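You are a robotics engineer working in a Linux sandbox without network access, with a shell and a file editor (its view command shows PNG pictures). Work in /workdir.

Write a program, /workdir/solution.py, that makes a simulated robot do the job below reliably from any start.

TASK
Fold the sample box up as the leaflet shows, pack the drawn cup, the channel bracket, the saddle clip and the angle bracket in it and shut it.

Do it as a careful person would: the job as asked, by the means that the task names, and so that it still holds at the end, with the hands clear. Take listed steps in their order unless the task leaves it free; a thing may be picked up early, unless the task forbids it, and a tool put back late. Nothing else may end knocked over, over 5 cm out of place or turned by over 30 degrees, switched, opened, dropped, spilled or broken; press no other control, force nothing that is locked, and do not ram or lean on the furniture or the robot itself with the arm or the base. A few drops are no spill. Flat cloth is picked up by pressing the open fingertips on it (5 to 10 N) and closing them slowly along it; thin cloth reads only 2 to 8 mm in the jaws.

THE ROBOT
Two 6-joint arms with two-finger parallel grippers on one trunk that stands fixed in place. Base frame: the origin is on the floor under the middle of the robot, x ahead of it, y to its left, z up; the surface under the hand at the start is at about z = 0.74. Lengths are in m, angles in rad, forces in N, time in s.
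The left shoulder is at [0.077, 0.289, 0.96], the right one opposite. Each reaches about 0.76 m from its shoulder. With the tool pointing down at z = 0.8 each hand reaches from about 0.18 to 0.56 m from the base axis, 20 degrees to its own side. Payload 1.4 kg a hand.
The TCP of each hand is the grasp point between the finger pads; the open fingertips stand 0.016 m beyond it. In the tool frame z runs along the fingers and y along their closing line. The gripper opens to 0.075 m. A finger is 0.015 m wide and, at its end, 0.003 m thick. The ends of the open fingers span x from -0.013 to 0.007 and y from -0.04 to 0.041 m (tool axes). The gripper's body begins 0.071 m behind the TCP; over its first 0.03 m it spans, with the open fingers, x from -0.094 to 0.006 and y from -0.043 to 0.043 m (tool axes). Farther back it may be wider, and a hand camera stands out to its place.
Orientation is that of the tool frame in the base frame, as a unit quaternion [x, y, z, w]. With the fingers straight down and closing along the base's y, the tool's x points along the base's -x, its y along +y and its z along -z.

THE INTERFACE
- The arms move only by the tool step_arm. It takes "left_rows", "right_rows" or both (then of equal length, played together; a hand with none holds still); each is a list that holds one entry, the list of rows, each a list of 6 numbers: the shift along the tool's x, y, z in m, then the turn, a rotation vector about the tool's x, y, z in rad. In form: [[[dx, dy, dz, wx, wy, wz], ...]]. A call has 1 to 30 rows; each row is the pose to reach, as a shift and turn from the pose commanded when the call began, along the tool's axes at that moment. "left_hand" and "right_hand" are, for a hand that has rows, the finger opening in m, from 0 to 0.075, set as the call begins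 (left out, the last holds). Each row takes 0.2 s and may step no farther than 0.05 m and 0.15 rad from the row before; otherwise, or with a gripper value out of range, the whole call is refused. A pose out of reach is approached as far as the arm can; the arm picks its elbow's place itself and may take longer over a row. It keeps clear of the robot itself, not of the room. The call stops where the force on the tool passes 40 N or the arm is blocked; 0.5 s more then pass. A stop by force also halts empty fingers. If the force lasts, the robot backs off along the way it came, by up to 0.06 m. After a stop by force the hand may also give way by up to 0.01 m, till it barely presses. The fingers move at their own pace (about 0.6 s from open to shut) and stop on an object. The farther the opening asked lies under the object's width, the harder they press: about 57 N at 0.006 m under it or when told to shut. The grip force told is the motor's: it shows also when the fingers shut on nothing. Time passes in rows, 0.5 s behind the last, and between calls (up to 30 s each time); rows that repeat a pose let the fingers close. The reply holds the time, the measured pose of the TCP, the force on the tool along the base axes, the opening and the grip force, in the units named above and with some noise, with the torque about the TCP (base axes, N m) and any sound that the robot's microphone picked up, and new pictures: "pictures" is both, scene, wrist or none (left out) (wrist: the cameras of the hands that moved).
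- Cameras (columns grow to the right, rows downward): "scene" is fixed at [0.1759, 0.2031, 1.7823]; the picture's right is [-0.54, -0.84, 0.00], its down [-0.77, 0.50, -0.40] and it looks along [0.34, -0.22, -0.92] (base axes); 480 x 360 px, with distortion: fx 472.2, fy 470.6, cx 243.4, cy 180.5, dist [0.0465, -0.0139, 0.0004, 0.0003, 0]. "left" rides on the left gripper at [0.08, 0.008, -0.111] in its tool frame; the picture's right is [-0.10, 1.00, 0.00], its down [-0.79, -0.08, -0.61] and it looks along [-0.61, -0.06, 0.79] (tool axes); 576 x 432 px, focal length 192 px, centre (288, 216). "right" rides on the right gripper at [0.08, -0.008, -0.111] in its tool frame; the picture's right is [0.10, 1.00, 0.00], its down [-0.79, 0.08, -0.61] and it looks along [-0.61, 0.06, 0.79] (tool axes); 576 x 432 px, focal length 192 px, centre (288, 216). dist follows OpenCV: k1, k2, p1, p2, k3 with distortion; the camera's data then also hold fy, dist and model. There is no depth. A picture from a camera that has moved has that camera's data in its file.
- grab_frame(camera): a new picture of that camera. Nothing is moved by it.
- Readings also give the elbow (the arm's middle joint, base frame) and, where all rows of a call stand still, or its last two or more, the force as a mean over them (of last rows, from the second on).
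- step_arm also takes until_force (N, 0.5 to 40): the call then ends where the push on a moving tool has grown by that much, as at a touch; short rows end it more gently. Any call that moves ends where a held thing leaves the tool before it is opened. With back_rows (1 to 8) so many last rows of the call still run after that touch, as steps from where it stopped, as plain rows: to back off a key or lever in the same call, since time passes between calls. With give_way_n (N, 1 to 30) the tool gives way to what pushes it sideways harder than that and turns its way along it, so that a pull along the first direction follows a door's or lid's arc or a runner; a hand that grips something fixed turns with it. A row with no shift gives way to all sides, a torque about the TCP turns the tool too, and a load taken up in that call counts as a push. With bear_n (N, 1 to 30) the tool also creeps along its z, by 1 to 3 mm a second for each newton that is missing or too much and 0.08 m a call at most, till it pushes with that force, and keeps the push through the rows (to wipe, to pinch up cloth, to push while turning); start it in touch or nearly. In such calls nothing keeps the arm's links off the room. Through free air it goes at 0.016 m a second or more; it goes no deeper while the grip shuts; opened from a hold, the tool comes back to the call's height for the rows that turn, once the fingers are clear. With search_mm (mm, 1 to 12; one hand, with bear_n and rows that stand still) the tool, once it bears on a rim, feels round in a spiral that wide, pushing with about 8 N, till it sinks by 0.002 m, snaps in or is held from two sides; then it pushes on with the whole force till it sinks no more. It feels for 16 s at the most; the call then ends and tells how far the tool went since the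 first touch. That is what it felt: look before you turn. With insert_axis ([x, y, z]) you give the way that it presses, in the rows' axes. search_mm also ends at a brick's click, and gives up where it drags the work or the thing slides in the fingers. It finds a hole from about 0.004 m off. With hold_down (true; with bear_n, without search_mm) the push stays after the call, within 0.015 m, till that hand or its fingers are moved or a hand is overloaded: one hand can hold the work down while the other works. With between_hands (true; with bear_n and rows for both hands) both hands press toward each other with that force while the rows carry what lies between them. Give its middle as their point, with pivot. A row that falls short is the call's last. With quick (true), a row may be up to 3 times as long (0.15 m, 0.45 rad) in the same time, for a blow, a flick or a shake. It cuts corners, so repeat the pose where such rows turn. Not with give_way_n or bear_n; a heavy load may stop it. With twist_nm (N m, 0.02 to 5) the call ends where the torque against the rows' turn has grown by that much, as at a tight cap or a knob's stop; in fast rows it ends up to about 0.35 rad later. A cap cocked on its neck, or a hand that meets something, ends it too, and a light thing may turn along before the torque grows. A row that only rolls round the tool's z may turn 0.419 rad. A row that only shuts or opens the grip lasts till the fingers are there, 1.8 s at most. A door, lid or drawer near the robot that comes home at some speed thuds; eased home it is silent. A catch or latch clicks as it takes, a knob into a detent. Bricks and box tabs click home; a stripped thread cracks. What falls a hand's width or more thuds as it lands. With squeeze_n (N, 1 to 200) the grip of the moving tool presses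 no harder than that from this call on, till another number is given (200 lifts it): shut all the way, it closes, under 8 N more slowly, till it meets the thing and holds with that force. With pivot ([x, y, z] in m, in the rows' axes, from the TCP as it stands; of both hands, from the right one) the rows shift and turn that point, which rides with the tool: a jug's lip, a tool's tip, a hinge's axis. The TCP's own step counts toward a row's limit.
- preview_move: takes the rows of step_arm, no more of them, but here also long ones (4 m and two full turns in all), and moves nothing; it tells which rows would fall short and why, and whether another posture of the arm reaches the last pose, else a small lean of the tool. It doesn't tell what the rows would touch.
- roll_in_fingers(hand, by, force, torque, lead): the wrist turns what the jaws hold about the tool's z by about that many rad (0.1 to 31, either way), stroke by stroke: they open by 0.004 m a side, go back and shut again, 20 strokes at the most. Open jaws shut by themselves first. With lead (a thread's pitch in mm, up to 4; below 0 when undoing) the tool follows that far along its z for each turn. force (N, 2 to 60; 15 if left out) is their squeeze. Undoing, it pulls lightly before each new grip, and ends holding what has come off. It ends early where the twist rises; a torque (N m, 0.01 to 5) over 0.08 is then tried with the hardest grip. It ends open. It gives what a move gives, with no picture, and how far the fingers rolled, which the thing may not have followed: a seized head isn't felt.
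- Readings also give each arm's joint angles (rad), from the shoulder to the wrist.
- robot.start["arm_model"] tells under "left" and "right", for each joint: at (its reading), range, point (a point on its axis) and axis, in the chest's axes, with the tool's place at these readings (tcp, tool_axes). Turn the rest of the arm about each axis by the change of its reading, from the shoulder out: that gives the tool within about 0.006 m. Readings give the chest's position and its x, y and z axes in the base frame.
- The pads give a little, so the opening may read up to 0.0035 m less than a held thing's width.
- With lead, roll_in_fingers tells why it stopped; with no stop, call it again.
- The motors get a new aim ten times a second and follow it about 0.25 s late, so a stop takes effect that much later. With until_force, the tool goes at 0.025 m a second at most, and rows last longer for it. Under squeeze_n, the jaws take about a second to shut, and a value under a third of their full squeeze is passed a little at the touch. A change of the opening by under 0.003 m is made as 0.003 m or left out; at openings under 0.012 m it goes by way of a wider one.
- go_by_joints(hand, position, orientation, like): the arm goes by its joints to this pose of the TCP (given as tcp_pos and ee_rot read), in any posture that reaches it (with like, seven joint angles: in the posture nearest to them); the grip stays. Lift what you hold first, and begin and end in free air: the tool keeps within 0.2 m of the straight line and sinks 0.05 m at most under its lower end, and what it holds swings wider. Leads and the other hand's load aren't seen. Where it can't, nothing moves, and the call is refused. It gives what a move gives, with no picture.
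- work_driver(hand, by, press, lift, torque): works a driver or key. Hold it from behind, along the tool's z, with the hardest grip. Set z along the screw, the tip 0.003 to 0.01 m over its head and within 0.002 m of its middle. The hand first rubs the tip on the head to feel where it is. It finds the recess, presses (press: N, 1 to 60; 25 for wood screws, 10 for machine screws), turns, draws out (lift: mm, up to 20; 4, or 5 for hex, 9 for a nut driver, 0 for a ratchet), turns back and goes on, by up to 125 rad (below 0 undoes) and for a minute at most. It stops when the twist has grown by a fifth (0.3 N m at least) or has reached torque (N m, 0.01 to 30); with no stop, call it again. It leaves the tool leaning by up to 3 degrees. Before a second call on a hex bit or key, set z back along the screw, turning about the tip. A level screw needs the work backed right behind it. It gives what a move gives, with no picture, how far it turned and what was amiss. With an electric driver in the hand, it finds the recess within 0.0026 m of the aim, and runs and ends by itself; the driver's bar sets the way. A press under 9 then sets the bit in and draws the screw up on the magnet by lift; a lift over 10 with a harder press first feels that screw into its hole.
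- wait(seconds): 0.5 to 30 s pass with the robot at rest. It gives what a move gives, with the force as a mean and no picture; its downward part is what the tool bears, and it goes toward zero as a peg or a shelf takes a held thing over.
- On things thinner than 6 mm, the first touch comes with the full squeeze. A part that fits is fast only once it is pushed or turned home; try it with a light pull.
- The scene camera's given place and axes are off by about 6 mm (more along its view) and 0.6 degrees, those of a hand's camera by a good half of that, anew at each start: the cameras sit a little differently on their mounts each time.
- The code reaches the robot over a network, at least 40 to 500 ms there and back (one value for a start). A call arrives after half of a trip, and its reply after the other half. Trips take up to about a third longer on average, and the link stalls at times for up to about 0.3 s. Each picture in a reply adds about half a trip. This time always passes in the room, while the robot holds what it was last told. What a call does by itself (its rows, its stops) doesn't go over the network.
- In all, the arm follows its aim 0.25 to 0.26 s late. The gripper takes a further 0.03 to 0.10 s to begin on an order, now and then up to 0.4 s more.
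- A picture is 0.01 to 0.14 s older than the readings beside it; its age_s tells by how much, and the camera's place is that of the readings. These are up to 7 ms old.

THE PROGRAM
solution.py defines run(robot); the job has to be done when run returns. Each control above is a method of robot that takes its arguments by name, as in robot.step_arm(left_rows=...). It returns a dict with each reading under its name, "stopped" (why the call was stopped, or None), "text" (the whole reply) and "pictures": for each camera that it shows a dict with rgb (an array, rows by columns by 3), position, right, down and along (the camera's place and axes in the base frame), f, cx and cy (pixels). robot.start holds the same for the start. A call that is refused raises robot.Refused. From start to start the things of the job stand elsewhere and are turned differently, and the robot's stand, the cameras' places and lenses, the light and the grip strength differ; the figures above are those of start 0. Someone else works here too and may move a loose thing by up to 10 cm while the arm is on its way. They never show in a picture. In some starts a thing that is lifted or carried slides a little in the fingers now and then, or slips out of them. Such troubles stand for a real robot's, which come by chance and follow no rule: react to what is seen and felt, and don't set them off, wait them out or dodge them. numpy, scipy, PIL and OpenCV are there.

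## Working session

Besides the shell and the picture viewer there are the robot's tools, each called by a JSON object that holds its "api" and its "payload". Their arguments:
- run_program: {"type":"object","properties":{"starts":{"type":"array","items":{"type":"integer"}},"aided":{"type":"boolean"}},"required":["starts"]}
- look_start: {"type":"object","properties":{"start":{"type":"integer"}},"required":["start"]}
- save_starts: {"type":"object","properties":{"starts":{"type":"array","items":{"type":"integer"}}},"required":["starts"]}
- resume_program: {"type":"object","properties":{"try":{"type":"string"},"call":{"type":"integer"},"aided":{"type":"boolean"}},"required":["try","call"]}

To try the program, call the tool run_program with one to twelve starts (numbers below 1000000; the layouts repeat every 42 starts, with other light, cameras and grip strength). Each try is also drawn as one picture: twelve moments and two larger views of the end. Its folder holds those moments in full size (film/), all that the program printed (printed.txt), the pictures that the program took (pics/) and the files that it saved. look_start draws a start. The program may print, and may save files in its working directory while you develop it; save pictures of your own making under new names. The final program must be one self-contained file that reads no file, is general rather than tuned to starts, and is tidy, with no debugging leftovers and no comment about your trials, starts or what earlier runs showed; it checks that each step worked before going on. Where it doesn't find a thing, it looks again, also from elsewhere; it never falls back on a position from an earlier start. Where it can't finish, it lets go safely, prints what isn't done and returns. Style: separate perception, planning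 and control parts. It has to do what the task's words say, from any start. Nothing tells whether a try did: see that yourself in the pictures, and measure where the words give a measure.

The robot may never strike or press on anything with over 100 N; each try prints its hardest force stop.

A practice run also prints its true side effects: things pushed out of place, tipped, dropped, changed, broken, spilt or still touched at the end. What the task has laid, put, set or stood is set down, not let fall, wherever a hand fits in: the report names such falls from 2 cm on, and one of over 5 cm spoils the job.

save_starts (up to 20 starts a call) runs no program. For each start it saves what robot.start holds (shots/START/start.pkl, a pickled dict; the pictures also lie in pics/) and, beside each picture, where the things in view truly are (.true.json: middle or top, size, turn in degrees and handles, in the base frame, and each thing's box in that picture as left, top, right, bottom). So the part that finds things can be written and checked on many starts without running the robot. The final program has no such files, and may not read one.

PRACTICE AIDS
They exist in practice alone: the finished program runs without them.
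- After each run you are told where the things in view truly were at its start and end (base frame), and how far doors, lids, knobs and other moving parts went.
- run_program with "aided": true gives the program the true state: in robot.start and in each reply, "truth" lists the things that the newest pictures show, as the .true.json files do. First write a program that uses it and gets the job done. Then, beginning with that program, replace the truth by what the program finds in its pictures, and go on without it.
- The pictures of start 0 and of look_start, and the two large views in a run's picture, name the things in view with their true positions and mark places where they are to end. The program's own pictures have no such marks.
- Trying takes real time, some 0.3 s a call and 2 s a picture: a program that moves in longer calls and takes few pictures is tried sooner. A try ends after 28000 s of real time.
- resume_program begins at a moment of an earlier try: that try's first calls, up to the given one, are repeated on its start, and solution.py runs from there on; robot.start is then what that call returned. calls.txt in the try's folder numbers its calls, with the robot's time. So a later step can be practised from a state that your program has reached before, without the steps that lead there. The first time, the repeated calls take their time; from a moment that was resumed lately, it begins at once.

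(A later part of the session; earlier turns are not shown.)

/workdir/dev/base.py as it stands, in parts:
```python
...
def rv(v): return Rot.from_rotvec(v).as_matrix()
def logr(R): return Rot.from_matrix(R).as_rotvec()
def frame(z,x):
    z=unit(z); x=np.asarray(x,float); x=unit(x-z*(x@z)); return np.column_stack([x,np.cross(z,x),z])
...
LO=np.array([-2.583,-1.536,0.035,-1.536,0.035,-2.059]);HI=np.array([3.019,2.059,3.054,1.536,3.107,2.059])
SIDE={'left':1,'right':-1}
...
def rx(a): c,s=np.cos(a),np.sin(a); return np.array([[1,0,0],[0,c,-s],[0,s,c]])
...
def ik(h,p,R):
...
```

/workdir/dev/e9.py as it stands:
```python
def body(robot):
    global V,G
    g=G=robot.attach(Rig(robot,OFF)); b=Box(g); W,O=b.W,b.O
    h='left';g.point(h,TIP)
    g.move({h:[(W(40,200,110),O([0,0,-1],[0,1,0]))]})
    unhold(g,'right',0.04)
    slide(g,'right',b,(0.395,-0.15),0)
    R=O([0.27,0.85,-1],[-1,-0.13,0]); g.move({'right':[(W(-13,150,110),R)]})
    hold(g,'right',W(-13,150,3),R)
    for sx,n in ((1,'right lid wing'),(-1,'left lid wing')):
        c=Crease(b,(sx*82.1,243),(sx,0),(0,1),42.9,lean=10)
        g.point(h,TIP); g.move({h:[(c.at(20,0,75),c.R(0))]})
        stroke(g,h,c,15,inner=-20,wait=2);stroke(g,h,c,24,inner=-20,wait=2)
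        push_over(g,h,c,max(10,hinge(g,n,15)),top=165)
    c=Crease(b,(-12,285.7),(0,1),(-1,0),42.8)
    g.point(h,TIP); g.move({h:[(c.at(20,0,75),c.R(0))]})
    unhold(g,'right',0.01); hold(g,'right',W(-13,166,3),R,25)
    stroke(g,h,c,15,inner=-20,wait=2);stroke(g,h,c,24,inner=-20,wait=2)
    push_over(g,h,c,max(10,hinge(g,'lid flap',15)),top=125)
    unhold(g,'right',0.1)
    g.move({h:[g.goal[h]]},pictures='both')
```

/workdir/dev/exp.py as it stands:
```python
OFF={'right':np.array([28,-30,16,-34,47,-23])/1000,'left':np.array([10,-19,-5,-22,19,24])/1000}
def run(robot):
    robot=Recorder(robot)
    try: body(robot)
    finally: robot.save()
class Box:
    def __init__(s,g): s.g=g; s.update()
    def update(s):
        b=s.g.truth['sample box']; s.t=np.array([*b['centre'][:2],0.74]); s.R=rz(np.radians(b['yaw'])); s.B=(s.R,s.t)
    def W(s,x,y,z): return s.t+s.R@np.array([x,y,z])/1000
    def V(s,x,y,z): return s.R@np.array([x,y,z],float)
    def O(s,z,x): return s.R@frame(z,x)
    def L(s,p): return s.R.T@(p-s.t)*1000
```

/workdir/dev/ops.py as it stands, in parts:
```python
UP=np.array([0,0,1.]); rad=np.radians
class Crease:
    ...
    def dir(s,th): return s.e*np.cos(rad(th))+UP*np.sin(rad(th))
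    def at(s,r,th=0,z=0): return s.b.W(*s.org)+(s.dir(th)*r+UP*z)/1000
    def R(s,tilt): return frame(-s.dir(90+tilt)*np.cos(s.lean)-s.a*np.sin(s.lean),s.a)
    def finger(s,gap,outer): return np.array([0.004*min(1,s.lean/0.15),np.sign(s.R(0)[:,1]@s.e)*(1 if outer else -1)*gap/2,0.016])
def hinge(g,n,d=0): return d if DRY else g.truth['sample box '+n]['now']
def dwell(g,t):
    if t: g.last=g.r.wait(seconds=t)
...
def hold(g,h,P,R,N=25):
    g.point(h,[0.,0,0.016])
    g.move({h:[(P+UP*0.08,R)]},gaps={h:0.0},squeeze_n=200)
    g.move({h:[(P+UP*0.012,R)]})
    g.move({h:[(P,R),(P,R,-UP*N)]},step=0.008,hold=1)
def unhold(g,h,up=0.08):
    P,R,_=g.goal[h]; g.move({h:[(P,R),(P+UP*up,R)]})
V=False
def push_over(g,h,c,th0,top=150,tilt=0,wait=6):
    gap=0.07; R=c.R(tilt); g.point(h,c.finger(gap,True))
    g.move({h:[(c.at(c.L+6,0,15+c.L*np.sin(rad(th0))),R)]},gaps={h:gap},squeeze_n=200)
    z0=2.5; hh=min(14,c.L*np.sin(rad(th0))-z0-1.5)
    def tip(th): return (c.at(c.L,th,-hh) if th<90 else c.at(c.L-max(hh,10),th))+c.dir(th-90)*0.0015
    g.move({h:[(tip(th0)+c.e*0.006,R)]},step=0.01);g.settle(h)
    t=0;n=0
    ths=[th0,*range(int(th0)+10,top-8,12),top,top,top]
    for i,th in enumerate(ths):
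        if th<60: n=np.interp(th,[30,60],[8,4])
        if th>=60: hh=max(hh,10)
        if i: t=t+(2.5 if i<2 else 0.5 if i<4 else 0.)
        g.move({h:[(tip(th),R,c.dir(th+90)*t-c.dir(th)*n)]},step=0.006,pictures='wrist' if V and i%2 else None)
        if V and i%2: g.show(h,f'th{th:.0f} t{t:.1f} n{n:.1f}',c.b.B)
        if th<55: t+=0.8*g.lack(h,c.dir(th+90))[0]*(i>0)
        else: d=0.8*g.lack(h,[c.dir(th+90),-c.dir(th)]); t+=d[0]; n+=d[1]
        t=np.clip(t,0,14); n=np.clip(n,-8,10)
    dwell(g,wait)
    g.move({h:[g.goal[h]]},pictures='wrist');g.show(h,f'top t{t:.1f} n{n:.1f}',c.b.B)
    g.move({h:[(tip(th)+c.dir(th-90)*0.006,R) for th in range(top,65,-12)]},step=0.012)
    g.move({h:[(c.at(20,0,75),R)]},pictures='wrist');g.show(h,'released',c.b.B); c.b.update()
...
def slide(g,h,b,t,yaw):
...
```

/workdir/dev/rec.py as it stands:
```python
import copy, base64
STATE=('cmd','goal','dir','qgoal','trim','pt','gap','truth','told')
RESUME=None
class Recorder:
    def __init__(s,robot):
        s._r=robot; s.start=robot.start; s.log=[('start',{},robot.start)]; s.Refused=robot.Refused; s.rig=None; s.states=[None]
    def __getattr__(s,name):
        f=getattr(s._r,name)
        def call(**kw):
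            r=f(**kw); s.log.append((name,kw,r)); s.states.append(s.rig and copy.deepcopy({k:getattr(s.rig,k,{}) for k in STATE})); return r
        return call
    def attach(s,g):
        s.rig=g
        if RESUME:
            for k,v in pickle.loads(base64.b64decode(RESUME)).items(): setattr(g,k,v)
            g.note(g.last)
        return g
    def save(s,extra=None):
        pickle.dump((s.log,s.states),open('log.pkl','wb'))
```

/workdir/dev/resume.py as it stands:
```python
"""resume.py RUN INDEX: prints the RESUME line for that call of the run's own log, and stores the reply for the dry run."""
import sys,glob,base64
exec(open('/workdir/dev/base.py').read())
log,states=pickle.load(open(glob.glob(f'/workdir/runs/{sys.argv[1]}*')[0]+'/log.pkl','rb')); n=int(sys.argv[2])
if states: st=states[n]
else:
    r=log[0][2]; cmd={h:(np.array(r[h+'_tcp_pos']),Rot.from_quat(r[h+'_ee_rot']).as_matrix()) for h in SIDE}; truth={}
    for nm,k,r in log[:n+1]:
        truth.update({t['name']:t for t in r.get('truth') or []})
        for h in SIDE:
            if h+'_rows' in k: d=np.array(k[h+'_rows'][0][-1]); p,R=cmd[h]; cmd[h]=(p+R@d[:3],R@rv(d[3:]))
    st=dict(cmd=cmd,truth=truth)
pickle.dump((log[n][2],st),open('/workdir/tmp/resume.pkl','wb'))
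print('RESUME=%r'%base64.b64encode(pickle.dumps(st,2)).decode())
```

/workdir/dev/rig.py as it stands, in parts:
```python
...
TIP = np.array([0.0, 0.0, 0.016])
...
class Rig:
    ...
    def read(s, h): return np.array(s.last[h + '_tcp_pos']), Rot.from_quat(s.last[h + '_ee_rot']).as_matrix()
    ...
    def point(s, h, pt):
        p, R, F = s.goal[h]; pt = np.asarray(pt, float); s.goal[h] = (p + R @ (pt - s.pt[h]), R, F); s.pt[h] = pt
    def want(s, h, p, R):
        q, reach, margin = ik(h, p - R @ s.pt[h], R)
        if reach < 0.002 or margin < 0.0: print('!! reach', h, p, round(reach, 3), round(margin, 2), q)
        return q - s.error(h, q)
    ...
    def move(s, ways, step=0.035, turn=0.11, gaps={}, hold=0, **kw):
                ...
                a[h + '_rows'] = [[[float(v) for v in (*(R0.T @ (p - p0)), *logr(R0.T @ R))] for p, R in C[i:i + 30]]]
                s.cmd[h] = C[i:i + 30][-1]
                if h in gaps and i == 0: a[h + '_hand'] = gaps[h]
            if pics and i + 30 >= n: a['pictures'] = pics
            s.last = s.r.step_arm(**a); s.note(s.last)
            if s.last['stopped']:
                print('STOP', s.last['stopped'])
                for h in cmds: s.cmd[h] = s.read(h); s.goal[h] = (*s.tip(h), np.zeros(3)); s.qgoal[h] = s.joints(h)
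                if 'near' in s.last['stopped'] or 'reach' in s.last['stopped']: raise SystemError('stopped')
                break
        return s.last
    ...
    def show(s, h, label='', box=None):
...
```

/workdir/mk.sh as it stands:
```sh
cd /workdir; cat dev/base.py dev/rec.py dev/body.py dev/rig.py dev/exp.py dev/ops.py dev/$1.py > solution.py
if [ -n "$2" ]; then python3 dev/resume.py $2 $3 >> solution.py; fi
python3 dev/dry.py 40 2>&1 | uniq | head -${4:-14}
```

View /workdir/tmp/a.png

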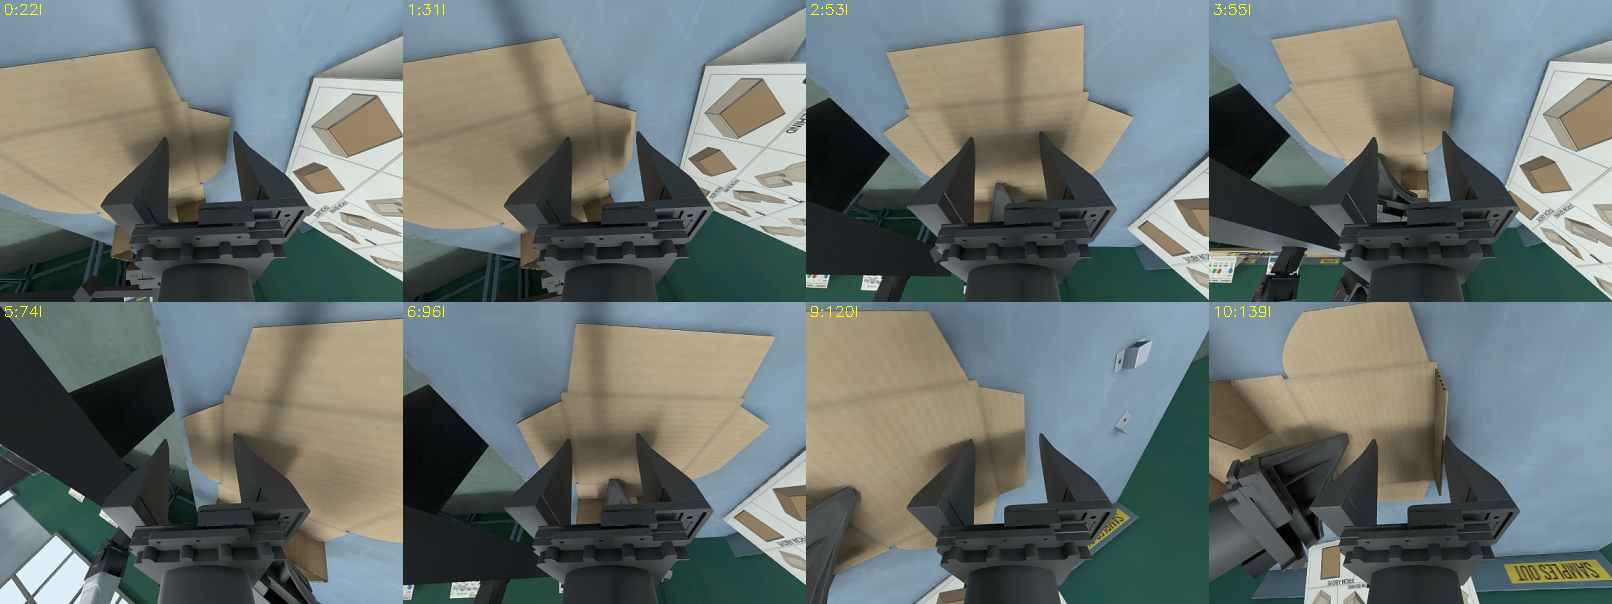

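```bash
cd /workdir && cat > tmp/dev.py <<'E'
import sys,glob
exec(open('/workdir/dev/base.py').read())
ok=[];bad=[]
for f in sorted(glob.glob('/workdir/runs/0[12]*/log.pkl'))[5:]+sorted(glob.glob('/workdir/runs/03*/log.pkl')):
    log,st=pickle.load(open(f,'rb')); r=log[0][2]
    rd=lambda r,h:(np.array(r[h+'_tcp_pos']),Rot.from_quat(r[h+'_ee_rot']).as_matrix())
    cmd={h:rd(r,h) for h in SIDE}; valid=r['clock']==0
    for i,(n,k,r) in enumerate(log):
        if 'out of reach' in r['text']: break
        for h in SIDE:
            if h+'_rows' not in k: continue
            rows=k[h+'_rows'][0]; d=np.array(rows[-1]); p,R=cmd[h]; cmd[h]=(p+R@d[:3],R@rv(d[3:]))
            pm,Rm=rd(log[i-1][2] if r['stopped'] else r,h)
            if isinstance(st,list) and st[i]: cmd[h]=st[i]['cmd'][h]
            e=(round(np.linalg.norm(pm-cmd[h][0]),3),round(np.linalg.norm(logr(Rm@cmd[h][1].T)),2),abs(ik(h,*cmd[h])[0]-ik(h,pm,Rm)[0]).max().round(2),f[14:17],i,len(rows))
            (bad if r['stopped'] else ok).append(e+((r['stopped'][:50],) if r['stopped'] else ()))
        if r['stopped']: break
print(sorted(ok)[-6:]);print(sorted(ok,key=lambda e:e[1])[-4:]);print(sorted(ok,key=lambda e:e[2])[-4:])
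for b in bad: print(b)
E
python3 tmp/dev.py 2>&1 | sed 's/np.float64//g'
```

```text
[((0.129), (0.42), (0.21), '025', 6, 12), ((0.129), (0.42), (0.22), '026', 6, 12), ((0.13), (0.44), (0.26), '023', 22, 11), ((0.131), (0.42), (0.22), '030', 12, 12), ((0.152), (0.5), (0.27), '027', 6, 13), ((0.154), (0.5), (0.26), '028', 6, 13)]
[((0.131), (0.42), (0.22), '030', 12, 12), ((0.13), (0.44), (0.26), '023', 22, 11), ((0.152), (0.5), (0.27), '027', 6, 13), ((0.154), (0.5), (0.26), '028', 6, 13)]
[((0.13), (0.44), (0.26), '023', 22, 11), ((0.154), (0.5), (0.26), '028', 6, 13), ((0.091), (0.18), (0.27), '017', 33, 9), ((0.152), (0.5), (0.27), '027', 6, 13)]
((0.189), (0.55), (0.24), '029', 36, 12, 'stopped in row 12 (right hand): the arm was blocke')
((0.118), (0.17), (0.81), '030', 30, 20, 'stopped in row 20 (left hand): the arm was blocked')
```

```bash
cd /workdir && sed -i "s/if 'near' in s.last\['stopped'\] or 'reach' in s.last\['stopped'\]: raise SystemError('stopped')/raise SystemError('stopped')/" dev/rig.py && sed -i "s/stroke(g,h,c,24,inner=-20,wait=2)/stroke(g,h,c,19,inner=-20,wait=2)/" dev/e9.py && sed -i "s/        if V and i%2: g.show/        if V and i%3==2: g.show/; s/pictures='wrist' if V and i%2 else None/pictures='wrist' if V and i%3==2 else None/" dev/ops.py && sed -i "s/        push_over(g,h,c,max(10,hinge(g,n,15)),top=165)/        V=True;push_over(g,h,c,max(10,hinge(g,n,15)),top=165);V=False/" dev/e9.py && sh mk.sh e9 029 30 30 >/dev/null
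```

```text
(no output)
```

{"api": "resume_program", "payload": {"try": "runs/029_start40", "call": 201, "aided": true}}

```text
start 40: the program ran to its end; ended at 633 s after 129 calls; force stops 0; side effects: none; picture: runs/031_start40/film.png
truly, at the start (base frame, m): sample box middle [0.407, -0.031, 0.741], turned -6.0 degrees; drawn cup middle [0.383, -0.358, 0.749], turned 87.0 degrees; sample box inside top [0.407, -0.029, 0.743], turned -6.0 degrees; channel bracket middle [0.32, -0.323, 0.749], turned 113.0 degrees; saddle clip middle [0.374, 0.359, 0.749], turned -81.0 degrees; angle bracket middle [0.492, 0.403, 0.749], turned 139.0 degrees; sample box left front ear middle [0.284, -0.126, 0.741], turned to -0.0 degrees (shut 90.0, open 0.0); sample box front wall middle [0.395, -0.137, 0.741], turned to -0.0 degrees (shut 90.0, open 0.0); sample box left side middle [0.295, -0.019, 0.741], turned to 0.0 degrees (shut 90.0, open 0.0); sample box wall top middle [0.392, -0.166, 0.741], turned to -0.0 degrees (shut 90.0, open 0.0); sample box inner wall middle [0.389, -0.194, 0.741], turned to -0.0 degrees (shut 90.0, open 0.0); sample box left back ear middle [0.307, 0.087, 0.741], turned to 0.0 degrees (shut 90.0, open 0.0); sample box left lid wing middle [0.328, 0.191, 0.741], turned to 0.0 degrees (shut 90.0, open 0.0); sample box right front ear middle [0.507, -0.149, 0.741], turned to -0.0 degrees (shut 90.0, open 0.0); sample box back wall middle [0.418, 0.076, 0.741], turned to -0.0 degrees (shut 90.0, open 0.0); sample box right side middle [0.518, -0.042, 0.741], turned to 0.0 degrees (shut 90.0, open 0.0)
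truly, at the end (base frame, m): sample box middle [0.397, -0.148, 0.742], turned 0.0 degrees; sample box inside top [0.397, -0.146, 0.743], turned 0.0 degrees; channel bracket middle [0.32, -0.323, 0.749], turned 113.0 degrees; saddle clip middle [0.374, 0.359, 0.749], turned -81.0 degrees; angle bracket middle [0.492, 0.403, 0.749], turned 139.0 degrees; sample box lid flap middle [0.398, 0.145, 0.761], turned to 68.7 degrees (shut 90.0, open 0.0); sample box lid middle [0.398, 0.061, 0.741], turned to 0.1 degrees (shut 90.0, open 0.0); sample box left lid wing middle [0.319, 0.065, 0.761], turned to 99.6 degrees (shut 90.0, open 0.0); sample box back wall middle [0.398, -0.041, 0.742], turned to -0.1 degrees (shut 90.0, open 0.0); sample box left back ear middle [0.34, -0.069, 0.767], turned to 89.4 degrees (shut 90.0, open 0.0); sample box right lid wing middle [0.476, 0.064, 0.761], turned to 101.9 degrees (shut 90.0, open 0.0); sample box right back ear middle [0.456, -0.068, 0.767], turned to 85.4 degrees (shut 90.0, open 0.0); sample box left side middle [0.311, -0.148, 0.767], turned to 90.2 degrees (shut 90.0, open 0.0); sample box right side middle [0.484, -0.148, 0.767], turned to 89.4 degrees (shut 90.0, open 0.0); sample box wall top middle [0.397, -0.227, 0.792], turned to 91.6 degrees (shut 90.0, open 0.0); sample box inner wall middle [0.397, -0.223, 0.767], turned to 87.6 degrees (shut 90.0, open 0.0)
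truly, parts that move: sample box left front ear turns from 90 (shut) to 0 (open) degrees: -0 at the start, -0 to -0 on the way, -0 at the end; sample box front wall turns from 90 (shut) to 0 (open) degrees: -0 at the start, -0 to 89.5 on the way, 89.4 at the end; sample box left side turns from 90 (shut) to 0 (open) degrees: 0 at the start, 0 to 90.3 on the way, 90.2 at the end; sample box wall top turns from 90 (shut) to 0 (open) degrees: -0 at the start, -0 to 93 on the way, 91.6 at the end; sample box inner wall turns from 90 (shut) to 0 (open) degrees: -0 at the start, -0 to 87.6 on the way, 87.6 at the end; sample box left back ear turns from 90 (shut) to 0 (open) degrees: 0 at the start, 0 to 89.7 on the way, 89.4 at the end; sample box left lid wing turns from 90 (shut) to 0 (open) degrees: 0 at the start, 0 to 167.5 on the way, 99.6 at the end; sample box right front ear turns from 90 (shut) to 0 (open) degrees: -0 at the start, -0 to -0 on the way, -0 at the end
slid r t404 tip 7,-185,116 err -1,-2,-0 gap 35.3 0  (0.395, -0.151, 0.742, -1.0, 0)
open l t433 tip 59,248,4 err -3,5,-5 gap 69.8 0 rbe=86 rlw=8 
open l t451 tip 64,249,7 err 2,6,-3 gap 70.2 0 rlw=14 (0.395, -0.15, 0.742, -1.0, 0)
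th35 t3.8 n7.3 l t458 tip 114,242,13 err -4,-1,-5 gap 70.9 4 rlw=30 (0.396, -0.15, 0.742, -1.0, 0)
th71 t6.0 n3.2 l t461 tip 93,244,33 err -5,1,1 gap 70.6 3 rlw=69 (0.397, -0.15, 0.742, 0.0, 0)
th107 t4.6 n1.1 l t464 tip 75,245,28 err 1,2,-5 gap 70.6 2 rlw=97 
th143 t3.8 n-3.5 l t467 tip 52,245,21 err -5,2,-1 gap 70.6 2 rlw=142 
th165 t3.7 n-1.7 l t470 tip 44,245,8 err -7,2,-4 gap 70.6 1 rlw=169 
top t2.0 n-1.4 l t478 tip 44,245,6 err -7,2,-5 gap 70.2 0 rlw=171 
released l t482 tip 101,244,73 err -1,1,-3 gap 70.2 0 rlw=102 
open l t501 tip -66,240,9 err -4,-3,-0 gap 69.5 0 llw=7 (0.397, -0.149, 0.742, 0.0, 0)
open l t522 tip -70,242,9 err -8,-1,-0 gap 69.5 0 llw=12 
th34 t2.3 n7.5 l t529 tip -114,240,15 err 4,-3,-4 gap 70.2 3 llw=28 
th70 t4.6 n2.1 l t532 tip -100,240,31 err -1,-3,0 gap 70.2 3 llw=59 
th106 t5.2 n3.9 l t535 tip -78,242,30 err -3,-1,-4 gap 69.8 2 llw=91 
th142 t5.3 n-1.1 l t538 tip -63,243,22 err -6,-0,-0 gap 69.8 2 llw=124 
th165 t4.3 n-2.6 l t541 tip -50,243,10 err 1,-0,-1 gap 69.8 1 llw=164 
top t2.8 n-2.6 l t549 tip -45,241,9 err 5,-2,-2 gap 69.8 1 llw=168 
released l t553 tip -102,242,76 err 0,-1,-0 gap 69.5 0 llw=100 
open l t583 tip -15,272,9 err -3,6,-1 gap 69.8 0 lf=8 (0.397, -0.148, 0.742, 0.0, 0)
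open l t602 tip -14,274,9 err -2,8,-0 gap 69.5 0 lf=14 
top t3.7 n-0.6 l t626 tip -12,268,28 err 0,0,-1 gap 69.8 2 lf=118 
released l t629 tip -9,308,77 err 3,2,0 gap 69.5 0 lf=69
```

```bash
cd /workdir && cat >> dev/ops.py <<'E'
def lift_lid(g,h,b,fl,top=48):
    c=Crease(b,(0,81.6),(0,1),(-1,0),204.1); g.point(h,TIP)
    def pose(al,r=24,flex=0): return c.at(c.L,al)+c.dir(al+fl-flex)*r/1000,c.R(al+fl-flex-90)
    g.move({h:[pose(0,75)]},gaps={h:0.035},squeeze_n=200)
    g.move({h:[pose(0)]},step=0.015); g.move({h:[pose(0)]},gaps={h:0.0},hold=3);g.show(h,'pinch',b.B)
    g.move({h:[pose(a,flex=10*a/top) for a in np.linspace(0,top,13)]},step=0.02,pictures='wrist');g.show(h,'lifted',b.B)
    dwell(g,4)
    g.move({h:[pose(a) for a in np.linspace(top,top*0.5,6)]},step=0.02)
    g.move({h:[pose(top*0.5)]},gaps={h:0.035},hold=2)
    g.move({h:[pose(top*0.5,75)]},pictures='wrist');g.show(h,'off',b.B)
def sweep(g,h,b,al0,way,first=True):
    c=Crease(b,(0,81.6),(0,1),(-1,0),51.1); gap=0.06; R=c.R(-5); g.point(h,c.finger(gap,True))
    def tip(al,be):
        if al+be<85: return c.at(51.1,al)+c.dir(al+be)*0.153+c.e*0.002-c.dir(85)*0.016
        return c.at(51.1,al)+c.dir(al+be)*0.137+c.dir(al+be-90)*0.0015
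    if first:
        g.move({h:[(tip(al0,0)+c.e*0.02+UP*0.07,R)]},gaps={h:gap},squeeze_n=200)
        g.move({h:[(tip(al0,0)+c.e*0.012,R)]},step=0.015)
    for al,be in way:
        F=c.dir(al+be+90)*1.0-c.dir(al+be)*(2 if al<50 else 0)
        g.move({h:[(tip(al,be),R,F)]},step=0.012,hold=1,pictures='wrist');g.show(h,f'{al},{be}',b.B)
E
cat > dev/e10.py <<'E'
def body(robot):
    global V,G
    g=G=robot.attach(Rig(robot,OFF)); b=Box(g); W,O=b.W,b.O
    h='left';R=O([0.27,0.85,-1],[-1,-0.13,0])
    c=Crease(b,(-12,285.7),(0,1),(-1,0),42.8)
    hold(g,'right',W(-13,152,3),R,25)
    push_over(g,h,c,hinge(g,'lid flap',69),top=172,wait=12)
    unhold(g,'right',0.1)
    R=O([0.1,0.9,-1],[-1,0,0]); P=W(0,-77,54)
    hold(g,'right',P,R,18); g.move({'right':[(P,R,b.V(0,4,-18))]})
    lift_lid(g,h,b,hinge(g,'lid flap',100))
    al=hinge(g,'back wall',22)+0.75*hinge(g,'lid')
    sweep(g,h,b,al,[(int(al),0),(35,0),(50,0),(65,0),(80,0),(90,0),(90,15),(90,30),(90,40),(90,50),(90,58)])
    g.move({'right':[(P,R),(P+b.V(0,-0.06,0.04),R),(P+b.V(0,-0.12,0.08),R)]})
    sweep(g,h,b,al,[(90,66),(90,73),(90,80),(90,90)],False)
    P,R,_=g.goal[h]
    g.move({h:[(P,R,-UP*10)]},hold=3);dwell(g,10)
    g.move({h:[g.goal[h]]},pictures='wrist');g.show(h,'pressed',b.B)
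    g.move({h:[(P,R),(P+UP*0.12,R)]},step=0.01,pictures='wrist');g.show(h,'free',b.B);dwell(g,10)
    g.move({h:[g.goal[h]]},pictures='both');g.show(h,'free',b.B)
E
sh mk.sh e10 031 129 30
```

```text
top t0.0 n0.5 released pinch !! reach left [0.397  0.1084 0.8455] 0.027 -0.02 [0.6337 1.0183 0.8852 1.5553 1.9722 0.6987]
!! reach left [0.397  0.101  0.8576] 0.012 -0.18 [0.6605 1.1139 0.6791 1.7168 2.0047 0.7426]
!! reach left [0.397  0.0928 0.8692] -0.002 -0.46 [0.6871 1.3265 0.2402 1.9975 2.0343 0.7883]
!! reach left [0.397  0.0838 0.8802] -0.017 -0.52 [0.7133 1.3275 0.2402 2.0538 2.0609 0.8356]
!! reach left [0.397  0.074  0.8906] -0.033 -0.57 [0.739  1.3313 0.2402 2.1101 2.0845 0.8841]
!! reach left [0.397  0.0635 0.9003] -0.049 -0.63 [0.764  1.3376 0.2402 2.1663 2.1049 0.9336]
!! reach left [0.397  0.0523 0.9092] -0.064 -0.69 [0.7882 1.3462 0.2402 2.2223 2.1223 0.9837]
lifted !! reach left [0.397  0.0511 0.9076] -0.074 -0.75 [0.8028 1.3819 0.2402 2.2817 2.1589 1.0443]
!! reach left [0.397  0.0498 0.9059] -0.083 -0.81 [0.8157 1.4188 0.2402 2.3442 2.1911 1.1081]
!! reach left [0.397  0.0632 0.8956] -0.063 -0.72 [0.7878 1.3999 0.2402 2.2599 2.1711 1.0332]
!! reach left [0.397  0.0756 0.8842] -0.043 -0.64 [0.7581 1.3843 0.2402 2.176  2.1448 0.9592]
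!! reach left [0.397  0.087  0.8718] -0.024 -0.56 [0.7266 1.3725 0.2402 2.093  2.1123 0.8872]
!! reach left [0.397  0.0974 0.8585] -0.004 -0.48 [0.6937 1.3648 0.2402 2.0114 2.0735 0.8178]
!! reach left [0.397  0.1066 0.8444] 0.015 -0.15 [0.6594 1.1255 0.7242 1.6837 2.0286 0.7518]
!! reach left [0.397  0.0924 0.8656] 0.001 -0.38 [0.6823 1.2645 0.3664 1.9129 2.0197 0.7753]
!! reach left [0.397  0.0781 0.8867] -0.014 -0.48 [0.7045 1.2925 0.2402 2.0208 2.011  0.7978]
off !! reach left [0.397  0.1088 0.899 ] 0.001 -0.36 [0.6741 1.2048 0.3633 1.8993 1.9519 0.7375]
!! reach left [0.397  0.1145 0.8945] 0.016 -0.12 [0.6404 0.997  0.7375 1.6538 1.8875 0.68  ]
22,0 35,0 50,0 65,0 !! reach left [0.397  0.0103 0.9137] 0.007 -0.0 [0.673  0.982  0.5674 1.5377 1.5026 0.6748]
!! reach left [0.397  0.0001 0.9169] -0.0 -0.17 [0.6891 1.1413 0.2402 1.7046 1.5035 0.6909]
!! reach left [ 0.397  -0.01    0.9202] -0.007 -0.17 [0.7048 1.1409 0.2402 1.7039 1.5044 0.7066]
!! reach left [ 0.397  -0.0202  0.9234] -0.015 -0.17 [0.72   1.1405 0.2402 1.7033 1.5052 0.7219]
!! reach left [ 0.397  -0.0304  0.9266] -0.022 -0.17 [0.7349 1.1403 0.2402 1.7025 1.5061 0.7368]
80,0 !! reach left [ 0.397  -0.0419  0.9276] -0.03 -0.16 [0.7513 1.1445 0.2402 1.6972 1.5071 0.7532]
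!! reach left [ 0.397  -0.0534  0.9286] -0.037 -0.16 [0.7672 1.1487 0.2402 1.692  1.508  0.7691]
!! reach left [ 0.397  -0.0649  0.9296] -0.045 -0.15 [0.7826 1.1529 0.2402 1.6869 1.509  0.7845]
90,0 !! reach left [ 0.397  -0.0767  0.9282] -0.052 -0.14 [0.798  1.1612 0.2402 1.6777 1.5099 0.7999]
!! reach left [ 0.397  -0.0886  0.9267] -0.059 -0.13 [0.8129 1.1693 0.2402 1.6686 1.5109 0.8148]
!! reach left [ 0.397  -0.1004  0.9253] -0.066 -0.12 [0.8274 1.1774 0.2402 1.6597 1.5118 0.8293]
90,15 !! reach left [ 0.397  -0.1115  0.9209] -0.072 -0.11 [0.8405 1.1896 0.2402 1.6467 1.5126 0.8424]
```

```bash
cd /workdir && python3 - <<'E'
s=open('dev/e10.py').read()
s=s.replace("    R=O([0.1,0.9,-1]","    g.point(h,TIP);g.move({h:[(W(0,380,110),O([0,0,-1],[-1,0,0]))]});slide(g,'right',b,(0.385,0.0),0)\n    R=O([0.1,0.9,-1]")
open('dev/e10.py','w').write(s)
s=open('dev/rig.py').read()
s=s.replace("print('!! reach', h, p, round(reach, 3), round(margin, 2), q)","print('!! reach', s.label, h, round(reach, 2), round(margin, 1), np.argmin(np.minimum(q - LO, HI - q)))")
open('dev/rig.py','w').write(s)
E
sh mk.sh e10 031 129 12
```

```text
top t0.0 n0.5 released slid pinch !! reach  left 0.05 -0.1 3
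!! reach  left 0.04 -0.2 3
lifted !! reach  left 0.03 -0.3 3
!! reach  left 0.03 -0.4 3
!! reach  left 0.04 -0.2 3
!! reach  left 0.06 -0.0 3
off 22,0 35,0 50,0 65,0 80,0 90,0 90,15 90,30 90,40 !! near 1 3 0.023 shelf 0.108
90,50 !! near 1 3 0.009 shelf 0.108
90,58 !! near 0 13 0.009 shelf 0.108
90,66 90,73 90,80 90,90 pressed !! reach  left 0.0 0.1 3
!! reach  left -0.0 -0.0 3
!! reach  left -0.01 -0.0 3
```

```bash
cd /workdir && sed -i "s/def lift_lid(g,h,b,fl,top=48)/def lift_lid(g,h,b,fl,top=42)/; s/flex=10\*a\/top/flex=max(0,a+fl-112)/; s/pose(a) for a in np.linspace(top,top\*0.5,6)/pose(a,flex=max(0,a+fl-112)) for a in np.linspace(top,top*0.5,6)/; s/pose(top\*0.5)\]/pose(top*0.5,24,8)]/; s/pose(top\*0.5,75)/pose(top*0.5,62,8)/" dev/ops.py && sed -i "s/,(90,50),(90,58)\])/])/; s/\[(90,66)/[(90,50),(90,58),(90,66)/; s/(P+UP\*0.12,R)/(P+UP*0.06,R),(P+UP*0.1+b.V(0,0.08,0),R)/" dev/e10.py && sh mk.sh e10 031 129 12
```

```text
top t0.0 n0.5 released slid pinch lifted off 22,0 35,0 50,0 65,0 80,0 90,0 90,15 90,30 90,40 90,50 90,58 90,66 90,73 90,80 90,90 pressed !! reach  left 0.0 0.1 3
!! reach  left -0.0 -0.0 3
!! reach  left 0.0 0.0 3
free free 
```

{"api": "resume_program", "payload": {"try": "runs/031_start40", "call": 330, "aided": true}}

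```text
start 40: the program ran to its end; ended at 767 s after 66 calls; force stops 0; side effects: sample box flap is still touched; picture: runs/032_start40/film.png
truly, at the start (base frame, m): sample box middle [0.407, -0.031, 0.741], turned -6.0 degrees; drawn cup middle [0.383, -0.358, 0.749], turned 87.0 degrees; sample box inside top [0.407, -0.029, 0.743], turned -6.0 degrees; channel bracket middle [0.32, -0.323, 0.749], turned 113.0 degrees; saddle clip middle [0.374, 0.359, 0.749], turned -81.0 degrees; angle bracket middle [0.492, 0.403, 0.749], turned 139.0 degrees; sample box left front ear middle [0.284, -0.126, 0.741], turned to -0.0 degrees (shut 90.0, open 0.0); sample box front wall middle [0.395, -0.137, 0.741], turned to -0.0 degrees (shut 90.0, open 0.0); sample box left side middle [0.295, -0.019, 0.741], turned to 0.0 degrees (shut 90.0, open 0.0); sample box wall top middle [0.392, -0.166, 0.741], turned to -0.0 degrees (shut 90.0, open 0.0); sample box inner wall middle [0.389, -0.194, 0.741], turned to -0.0 degrees (shut 90.0, open 0.0); sample box left back ear middle [0.307, 0.087, 0.741], turned to 0.0 degrees (shut 90.0, open 0.0); sample box left lid wing middle [0.328, 0.191, 0.741], turned to 0.0 degrees (shut 90.0, open 0.0); sample box right front ear middle [0.507, -0.149, 0.741], turned to -0.0 degrees (shut 90.0, open 0.0); sample box back wall middle [0.418, 0.076, 0.741], turned to -0.0 degrees (shut 90.0, open 0.0); sample box right side middle [0.518, -0.042, 0.741], turned to 0.0 degrees (shut 90.0, open 0.0)
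truly, at the end (base frame, m): sample box middle [0.391, -0.003, 0.741], turned 0.0 degrees; drawn cup middle [0.383, -0.358, 0.749], turned 87.0 degrees; sample box inside top [0.391, -0.001, 0.743], turned 0.0 degrees; channel bracket middle [0.32, -0.323, 0.749], turned 113.0 degrees; saddle clip middle [0.374, 0.359, 0.749], turned -81.0 degrees; angle bracket middle [0.492, 0.403, 0.749], turned 139.0 degrees; sample box lid flap middle [0.391, -0.043, 0.898], turned to 40.2 degrees (shut 90.0, open 0.0); sample box lid middle [0.391, 0.033, 0.844], turned to 57.8 degrees (shut 90.0, open 0.0); sample box left lid wing middle [0.312, 0.018, 0.833], turned to 99.3 degrees (shut 90.0, open 0.0); sample box right lid wing middle [0.469, 0.017, 0.833], turned to 101.5 degrees (shut 90.0, open 0.0); sample box wall top middle [0.391, -0.081, 0.793], turned to 90.4 degrees (shut 90.0, open 0.0); sample box inner wall middle [0.391, -0.078, 0.767], turned to 88.8 degrees (shut 90.0, open 0.0); sample box front wall middle [0.391, -0.085, 0.767], turned to 89.4 degrees (shut 90.0, open 0.0); sample box left side middle [0.305, -0.003, 0.767], turned to 90.1 degrees (shut 90.0, open 0.0); sample box back wall middle [0.391, 0.084, 0.767], turned to 78.6 degrees (shut 90.0, open 0.0); sample box left front ear middle [0.334, -0.081, 0.767], turned to 89.6 degrees (shut 90.0, open 0.0)
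truly, parts that move: sample box left front ear turns from 90 (shut) to 0 (open) degrees: -0 at the start, -0 to 90 on the way, 89.6 at the end; sample box front wall turns from 90 (shut) to 0 (open) degrees: -0 at the start, -0 to 90.5 on the way, 89.4 at the end; sample box left side turns from 90 (shut) to 0 (open) degrees: 0 at the start, 0 to 90.3 on the way, 90.1 at the end; sample box wall top turns from 90 (shut) to 0 (open) degrees: -0 at the start, -0 to 93 on the way, 90.4 at the end; sample box inner wall turns from 90 (shut) to 0 (open) degrees: -0 at the start, -0 to 88.9 on the way, 88.8 at the end; sample box left back ear turns from 90 (shut) to 0 (open) degrees: 0 at the start, 0 to 89.7 on the way, 89.3 at the end; sample box left lid wing turns from 90 (shut) to 0 (open) degrees: 0 at the start, 0 to 167.5 on the way, 99.3 at the end; sample box right front ear turns from 90 (shut) to 0 (open) degrees: -0 at the start, -0 to -0 on the way, -0 at the end
top t4.3 n0.5 l t666 tip -12,258,6 err 0,0,-1 gap 69.5 0 lf=169 (0.398, -0.148, 0.742, 0.0, 0)
released l t670 tip -13,306,76 err -1,-0,-0 gap 69.5 0 lf=101 
slid r t686 tip -14,69,115 err -1,-1,-1 gap 35.3 0  (0.388, -0.001, 0.741, -1.0, 0)
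pinch l t696 tip -1,282,24 err -1,1,-1 gap 2.2 58  
lifted l t699 tip -1,227,160 err -1,3,-1 gap 2.2 58 l=12 lf=68 (0.389, 0.0, 0.744, -1.0, 2)
off l t708 tip 0,248,131 err 0,1,-1 gap 35.3 0 l=-2 lf=90 (0.388, 0.001, 0.741, -1.0, 0)
-1,0 l t712 tip -0,294,-1 err -0,7,17 gap 60.5 2 bw=3 l=-4 
35,0 l t716 tip -0,254,103 err -0,5,1 gap 60.5 1 l=9 
50,0 l t717 tip -1,221,145 err -1,7,3 gap 60.1 0 l=13 (0.388, 0.001, 0.742, -1.0, 0)
65,0 l t719 tip -1,173,172 err -1,5,1 gap 60.1 1  
80,0 l t721 tip -0,121,187 err -0,3,0 gap 60.1 1  
90,0 l t723 tip 0,85,190 err 0,1,1 gap 60.1 0 l=11 (0.388, 0.001, 0.741, -1.0, 0)
90,15 l t724 tip 1,50,186 err 1,3,0 gap 60.1 0 l=13 (0.388, 0.001, 0.742, -1.0, 0)
90,30 l t726 tip 0,16,173 err 0,2,1 gap 60.1 0 l=28 (0.388, 0.001, 0.741, -1.0, 0)
90,40 l t727 tip -0,-5,159 err -0,1,1 gap 60.1 0 bw=90 l=38 
90,50 l t732 tip -1,-22,144 err -1,1,2 gap 60.1 1 l=46 (0.388, -0.007, 0.741, -1.0, 0)
90,58 l t733 tip 2,-36,129 err 2,-2,3 gap 60.1 1 l=53 (0.39, -0.01, 0.741, 0.0, 0)
90,66 l t734 tip 3,-45,114 err 3,-2,5 gap 60.1 0 l=60 (0.39, -0.012, 0.741, 0.0, 0)
90,73 l t735 tip -0,-47,95 err -0,2,1 gap 60.1 0 l=69 
90,80 l t737 tip 1,-49,86 err 1,4,8 gap 60.1 0 l=73 
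90,90 l t738 tip 0,-50,84 err 0,6,30 gap 60.1 0  
pressed l t751 tip 1,-51,52 err 1,4,-2 gap 60.1 0 l=88 lf=-1 (0.391, -0.01, 0.741, 0.0, 0)
!! reach  left 0.0 0.1 3
!! reach  left -0.0 0.0 3
!! reach  left -0.0 -0.0 3
!! reach  left -0.01 -0.0 3
!! reach  left -0.0 -0.0 3
free l t756 tip -0,23,152 err -0,-2,-2 gap 60.1 0 bw=79 l=58 lf=40 (0.391, -0.003, 0.741, 0.0, 0)
free l t767 tip -0,23,152 err -0,-1,-2 gap 60.1 0
```

```bash
cd /workdir && cat > dev/at.sh <<'E'
# at.sh RUN TIME: index in the log and call number
python3 - $1 $2 <<'P'
import pickle,glob,sys
d=glob.glob(f'/workdir/runs/{sys.argv[1]}*')[0]; log,st=pickle.load(open(d+'/log.pkl','rb')); n=len(open(d+'/calls.txt').read().strip().split('\n'))-len(log)+1
print([(i,i+n,r['clock']) for i,(_,k,r) in enumerate(log) if abs(r['clock']-float(sys.argv[2]))<1.5])
P
E
sh dev/at.sh 032 686
cat > dev/e11.py <<'E'
def body(robot):
    global V,G
    g=G=robot.attach(Rig(robot,OFF)); b=Box(g); W,O=b.W,b.O; h='left'
    R=O([0.1,0.9,-1],[-1,0,0]); P=W(0,-77,54)
    hold(g,'right',P,R,18); g.move({'right':[(P,R,b.V(0,4,-18))]})
    sweep(g,h,b,5,[(5,0),(20,0),(35,0),(50,0),(65,0),(80,0),(90,0),(90,15),(90,30),(90,43)])
    g.move({'right':[(P,R),(P+b.V(0,-0.06,0.04),R),(P+b.V(0,-0.12,0.08),R)]})
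    for be in (55,64,70,76,82,90): b.update();sweep(g,h,b,0,[(90,be)],False)
    P,R,_=g.goal[h]
    g.move({h:[(P,R,-UP*4)]},hold=3);dwell(g,10)
    g.move({h:[g.goal[h]]},pictures='wrist');g.show(h,'pressed',b.B)
    g.move({h:[(P,R),(P+UP*0.06,R),(P+UP*0.1+b.V(0,0.14,0),R)]},step=0.01,pictures='wrist');g.show(h,'free',b.B);dwell(g,10)
    g.move({h:[g.goal[h]]},pictures='both');g.show(h,'free',b.B)
E
```

```text
[(30, 360, 685.5)]
```

```bash
cd /workdir && sh mk.sh e11 032 30
```

```text
5,0 20,0 35,0 50,0 65,0 80,0 90,0 90,15 90,30 90,43 90,55 90,64 90,70 90,76 90,82 90,90 pressed !! reach  left 0.0 0.1 3
!! reach  left -0.0 0.0 3
!! reach  left -0.0 -0.0 3
!! reach  left -0.01 -0.0 3
!! reach  left -0.0 -0.0 3
free free 
```

{"api": "resume_program", "payload": {"try": "runs/032_start40", "call": 360, "aided": true}}

```text
start 40: the program ran to its end; ended at 752 s after 29 calls; force stops 0; side effects: none; picture: runs/033_start40/film.png
truly, at the start (base frame, m): sample box middle [0.407, -0.031, 0.741], turned -6.0 degrees; drawn cup middle [0.383, -0.358, 0.749], turned 87.0 degrees; sample box inside top [0.407, -0.029, 0.743], turned -6.0 degrees; channel bracket middle [0.32, -0.323, 0.749], turned 113.0 degrees; saddle clip middle [0.374, 0.359, 0.749], turned -81.0 degrees; angle bracket middle [0.492, 0.403, 0.749], turned 139.0 degrees; sample box left front ear middle [0.284, -0.126, 0.741], turned to -0.0 degrees (shut 90.0, open 0.0); sample box front wall middle [0.395, -0.137, 0.741], turned to -0.0 degrees (shut 90.0, open 0.0); sample box left side middle [0.295, -0.019, 0.741], turned to 0.0 degrees (shut 90.0, open 0.0); sample box wall top middle [0.392, -0.166, 0.741], turned to -0.0 degrees (shut 90.0, open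 0.0); sample box inner wall middle [0.389, -0.194, 0.741], turned to -0.0 degrees (shut 90.0, open 0.0); sample box left back ear middle [0.307, 0.087, 0.741], turned to 0.0 degrees (shut 90.0, open 0.0); sample box left lid wing middle [0.328, 0.191, 0.741], turned to 0.0 degrees (shut 90.0, open 0.0); sample box right front ear middle [0.507, -0.149, 0.741], turned to -0.0 degrees (shut 90.0, open 0.0); sample box back wall middle [0.418, 0.076, 0.741], turned to -0.0 degrees (shut 90.0, open 0.0); sample box right side middle [0.518, -0.042, 0.741], turned to 0.0 degrees (shut 90.0, open 0.0)
truly, at the end (base frame, m): sample box middle [0.388, -0.001, 0.741], turned -1.0 degrees; drawn cup middle [0.383, -0.358, 0.749], turned 87.0 degrees; sample box inside top [0.388, 0.001, 0.743], turned -1.0 degrees; channel bracket middle [0.32, -0.323, 0.749], turned 113.0 degrees; saddle clip middle [0.374, 0.359, 0.749], turned -81.0 degrees; angle bracket middle [0.492, 0.403, 0.749], turned 139.0 degrees; sample box left back ear middle [0.332, 0.079, 0.767], turned to 89.3 degrees (shut 90.0, open 0.0); sample box right back ear middle [0.448, 0.079, 0.767], turned to 85.2 degrees (shut 90.0, open 0.0); sample box wall top middle [0.387, -0.079, 0.793], turned to 90.5 degrees (shut 90.0, open 0.0); sample box left side middle [0.302, 0.001, 0.767], turned to 90.2 degrees (shut 90.0, open 0.0); sample box back wall middle [0.39, 0.106, 0.741], turned to 0.0 degrees (shut 90.0, open 0.0); sample box right side middle [0.475, -0.002, 0.767], turned to 89.3 degrees (shut 90.0, open 0.0); sample box front wall middle [0.387, -0.083, 0.767], turned to 89.4 degrees (shut 90.0, open 0.0); sample box inner wall middle [0.387, -0.075, 0.767], turned to 88.7 degrees (shut 90.0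, open 0.0); sample box left front ear middle [0.33, -0.078, 0.767], turned to 89.6 degrees (shut 90.0, open 0.0); sample box lid middle [0.392, 0.208, 0.741], turned to -0.0 degrees (shut 90.0, open 0.0)
truly, parts that move: sample box left front ear turns from 90 (shut) to 0 (open) degrees: -0 at the start, -0 to 90 on the way, 89.6 at the end; sample box front wall turns from 90 (shut) to 0 (open) degrees: -0 at the start, -0 to 90.5 on the way, 89.4 at the end; sample box left side turns from 90 (shut) to 0 (open) degrees: 0 at the start, 0 to 90.2 on the way, 90.2 at the end; sample box wall top turns from 90 (shut) to 0 (open) degrees: -0 at the start, -0 to 91.6 on the way, 90.5 at the end; sample box inner wall turns from 90 (shut) to 0 (open) degrees: -0 at the start, -0 to 88.9 on the way, 88.7 at the end; sample box left back ear turns from 90 (shut) to 0 (open) degrees: 0 at the start, 0 to 89.4 on the way, 89.3 at the end; sample box left lid wing turns from 90 (shut) to 0 (open) degrees: 0 at the start, 0 to 99.6 on the way, 99.5 at the end; sample box right front ear turns from 90 (shut) to 0 (open) degrees: -0 at the start, -0 to 90.1 on the way, 90.1 at the end
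5,0 l t696 tip -1,283,3 err -1,-2,-0 gap 59.8 1  (0.388, -0.001, 0.741, -1.0, 0)
20,0 l t698 tip -2,275,56 err -2,1,1 gap 59.8 1 l=9 
35,0 l t699 tip 1,239,102 err 1,-10,-0 gap 59.4 0 l=0 
50,0 l t701 tip -1,209,143 err -1,-4,1 gap 59.4 0  
65,0 l t703 tip 0,165,171 err 0,-4,0 gap 59.4 0  
80,0 l t705 tip 1,113,187 err 1,-5,1 gap 59.4 0  
90,0 l t707 tip 0,78,190 err 0,-5,1 gap 59.4 0  
90,15 l t708 tip 1,42,185 err 1,-6,-0 gap 59.4 0  
90,30 l t710 tip 1,9,172 err 1,-5,-0 gap 59.4 0  
90,43 l t711 tip 1,-14,154 err 1,-3,0 gap 59.4 0  
90,55 l t716 tip 0,-32,131 err 0,-2,-2 gap 59.4 0  
90,64 l t717 tip 3,-46,116 err 3,-5,2 gap 59.4 0  
90,70 l t718 tip 3,-49,100 err 3,-3,-1 gap 59.4 0  
90,76 l t720 tip 0,-51,79 err 0,0,-8 gap 59.4 0  
90,82 l t721 tip 1,-55,71 err 1,-1,-2 gap 59.4 0  
90,90 l t722 tip -0,-54,50 err -0,2,-4 gap 59.4 0  
pressed l t735 tip -1,-53,40 err -1,3,-14 gap 59.4 0  
!! reach  left 0.0 0.1 3
!! reach  left -0.0 0.0 3
!! reach  left -0.0 -0.0 3
!! reach  left -0.01 -0.0 3
!! reach  left -0.0 -0.0 3
free l t740 tip 0,84,151 err 0,-0,-3 gap 59.4 0  
free l t752 tip 0,85,152 err 0,1,-3 gap 59.4 0
```

```bash
cd /workdir && cat >> dev/ops.py <<'E'
def lift_wing(g,h,b,sx,top=82):
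    c=Crease(b,(sx*78,81.6),(0,1),(-1,0),204.1); g.point(h,TIP)
    def pose(al,z=0):
        R=b.R@rx(rad(al)*0.2)@frame([0,0,-1],[0,1,0])
        return c.at(128,al)+c.dir(al+90)*0.028-R[:,2]*z/1000,R
    g.move({h:[pose(0,60)]},gaps={h:0.035},squeeze_n=12)
    g.move({h:[pose(0)]},step=0.015); g.move({h:[pose(0)]},gaps={h:0.0},hold=6);g.show(h,'pinch',b.B)
    g.move({h:[pose(a) for a in np.linspace(0,top,13)]},step=0.02,pictures='wrist');g.show(h,'lifted',b.B)
    dwell(g,5)
    g.move({h:[pose(a) for a in np.linspace(top,top*0.55,6)]},step=0.02)
    g.move({h:[pose(top*0.55)]},gaps={h:0.03},hold=2,squeeze_n=200)
    g.move({h:[pose(top*0.55,85)]},pictures='both');g.show(h,'off',b.B)
E
python3 - <<'E'
s=open('dev/e11.py').read()
s=s.replace("    sweep(g,h,b,5,[(5,0),(20,0),(35,0),(50,0),","    lift_wing(g,h,b,-1);g.move({h:[(W(-40,290,190),O([0,0,-1],[-1,0.3,0]))]},pictures='wrist');g.show(h,'look',b.B);al=max(25,hinge(g,'back wall',35)+0.75*hinge(g,'lid'))\n    sweep(g,h,b,al-6,[(al,0),(50,0),")
s=s.replace("(P+UP*0.06,R),(P+UP*0.1+b.V(0,0.14,0),R)","(P+UP*0.03,R),(P+UP*0.06+b.V(0,0.08,0),R),(P+UP*0.08+b.V(0,0.2,0),R)")
open('dev/e11.py','w').write(s)
E
sh mk.sh e11 032 30
```

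```text
pinch lifted off look 35.0,0 50,0 65,0 80,0 90,0 90,15 90,30 90,43 90,55 90,64 90,70 90,76 90,82 90,90 pressed !! reach  left 0.0 0.1 3
free free 
```

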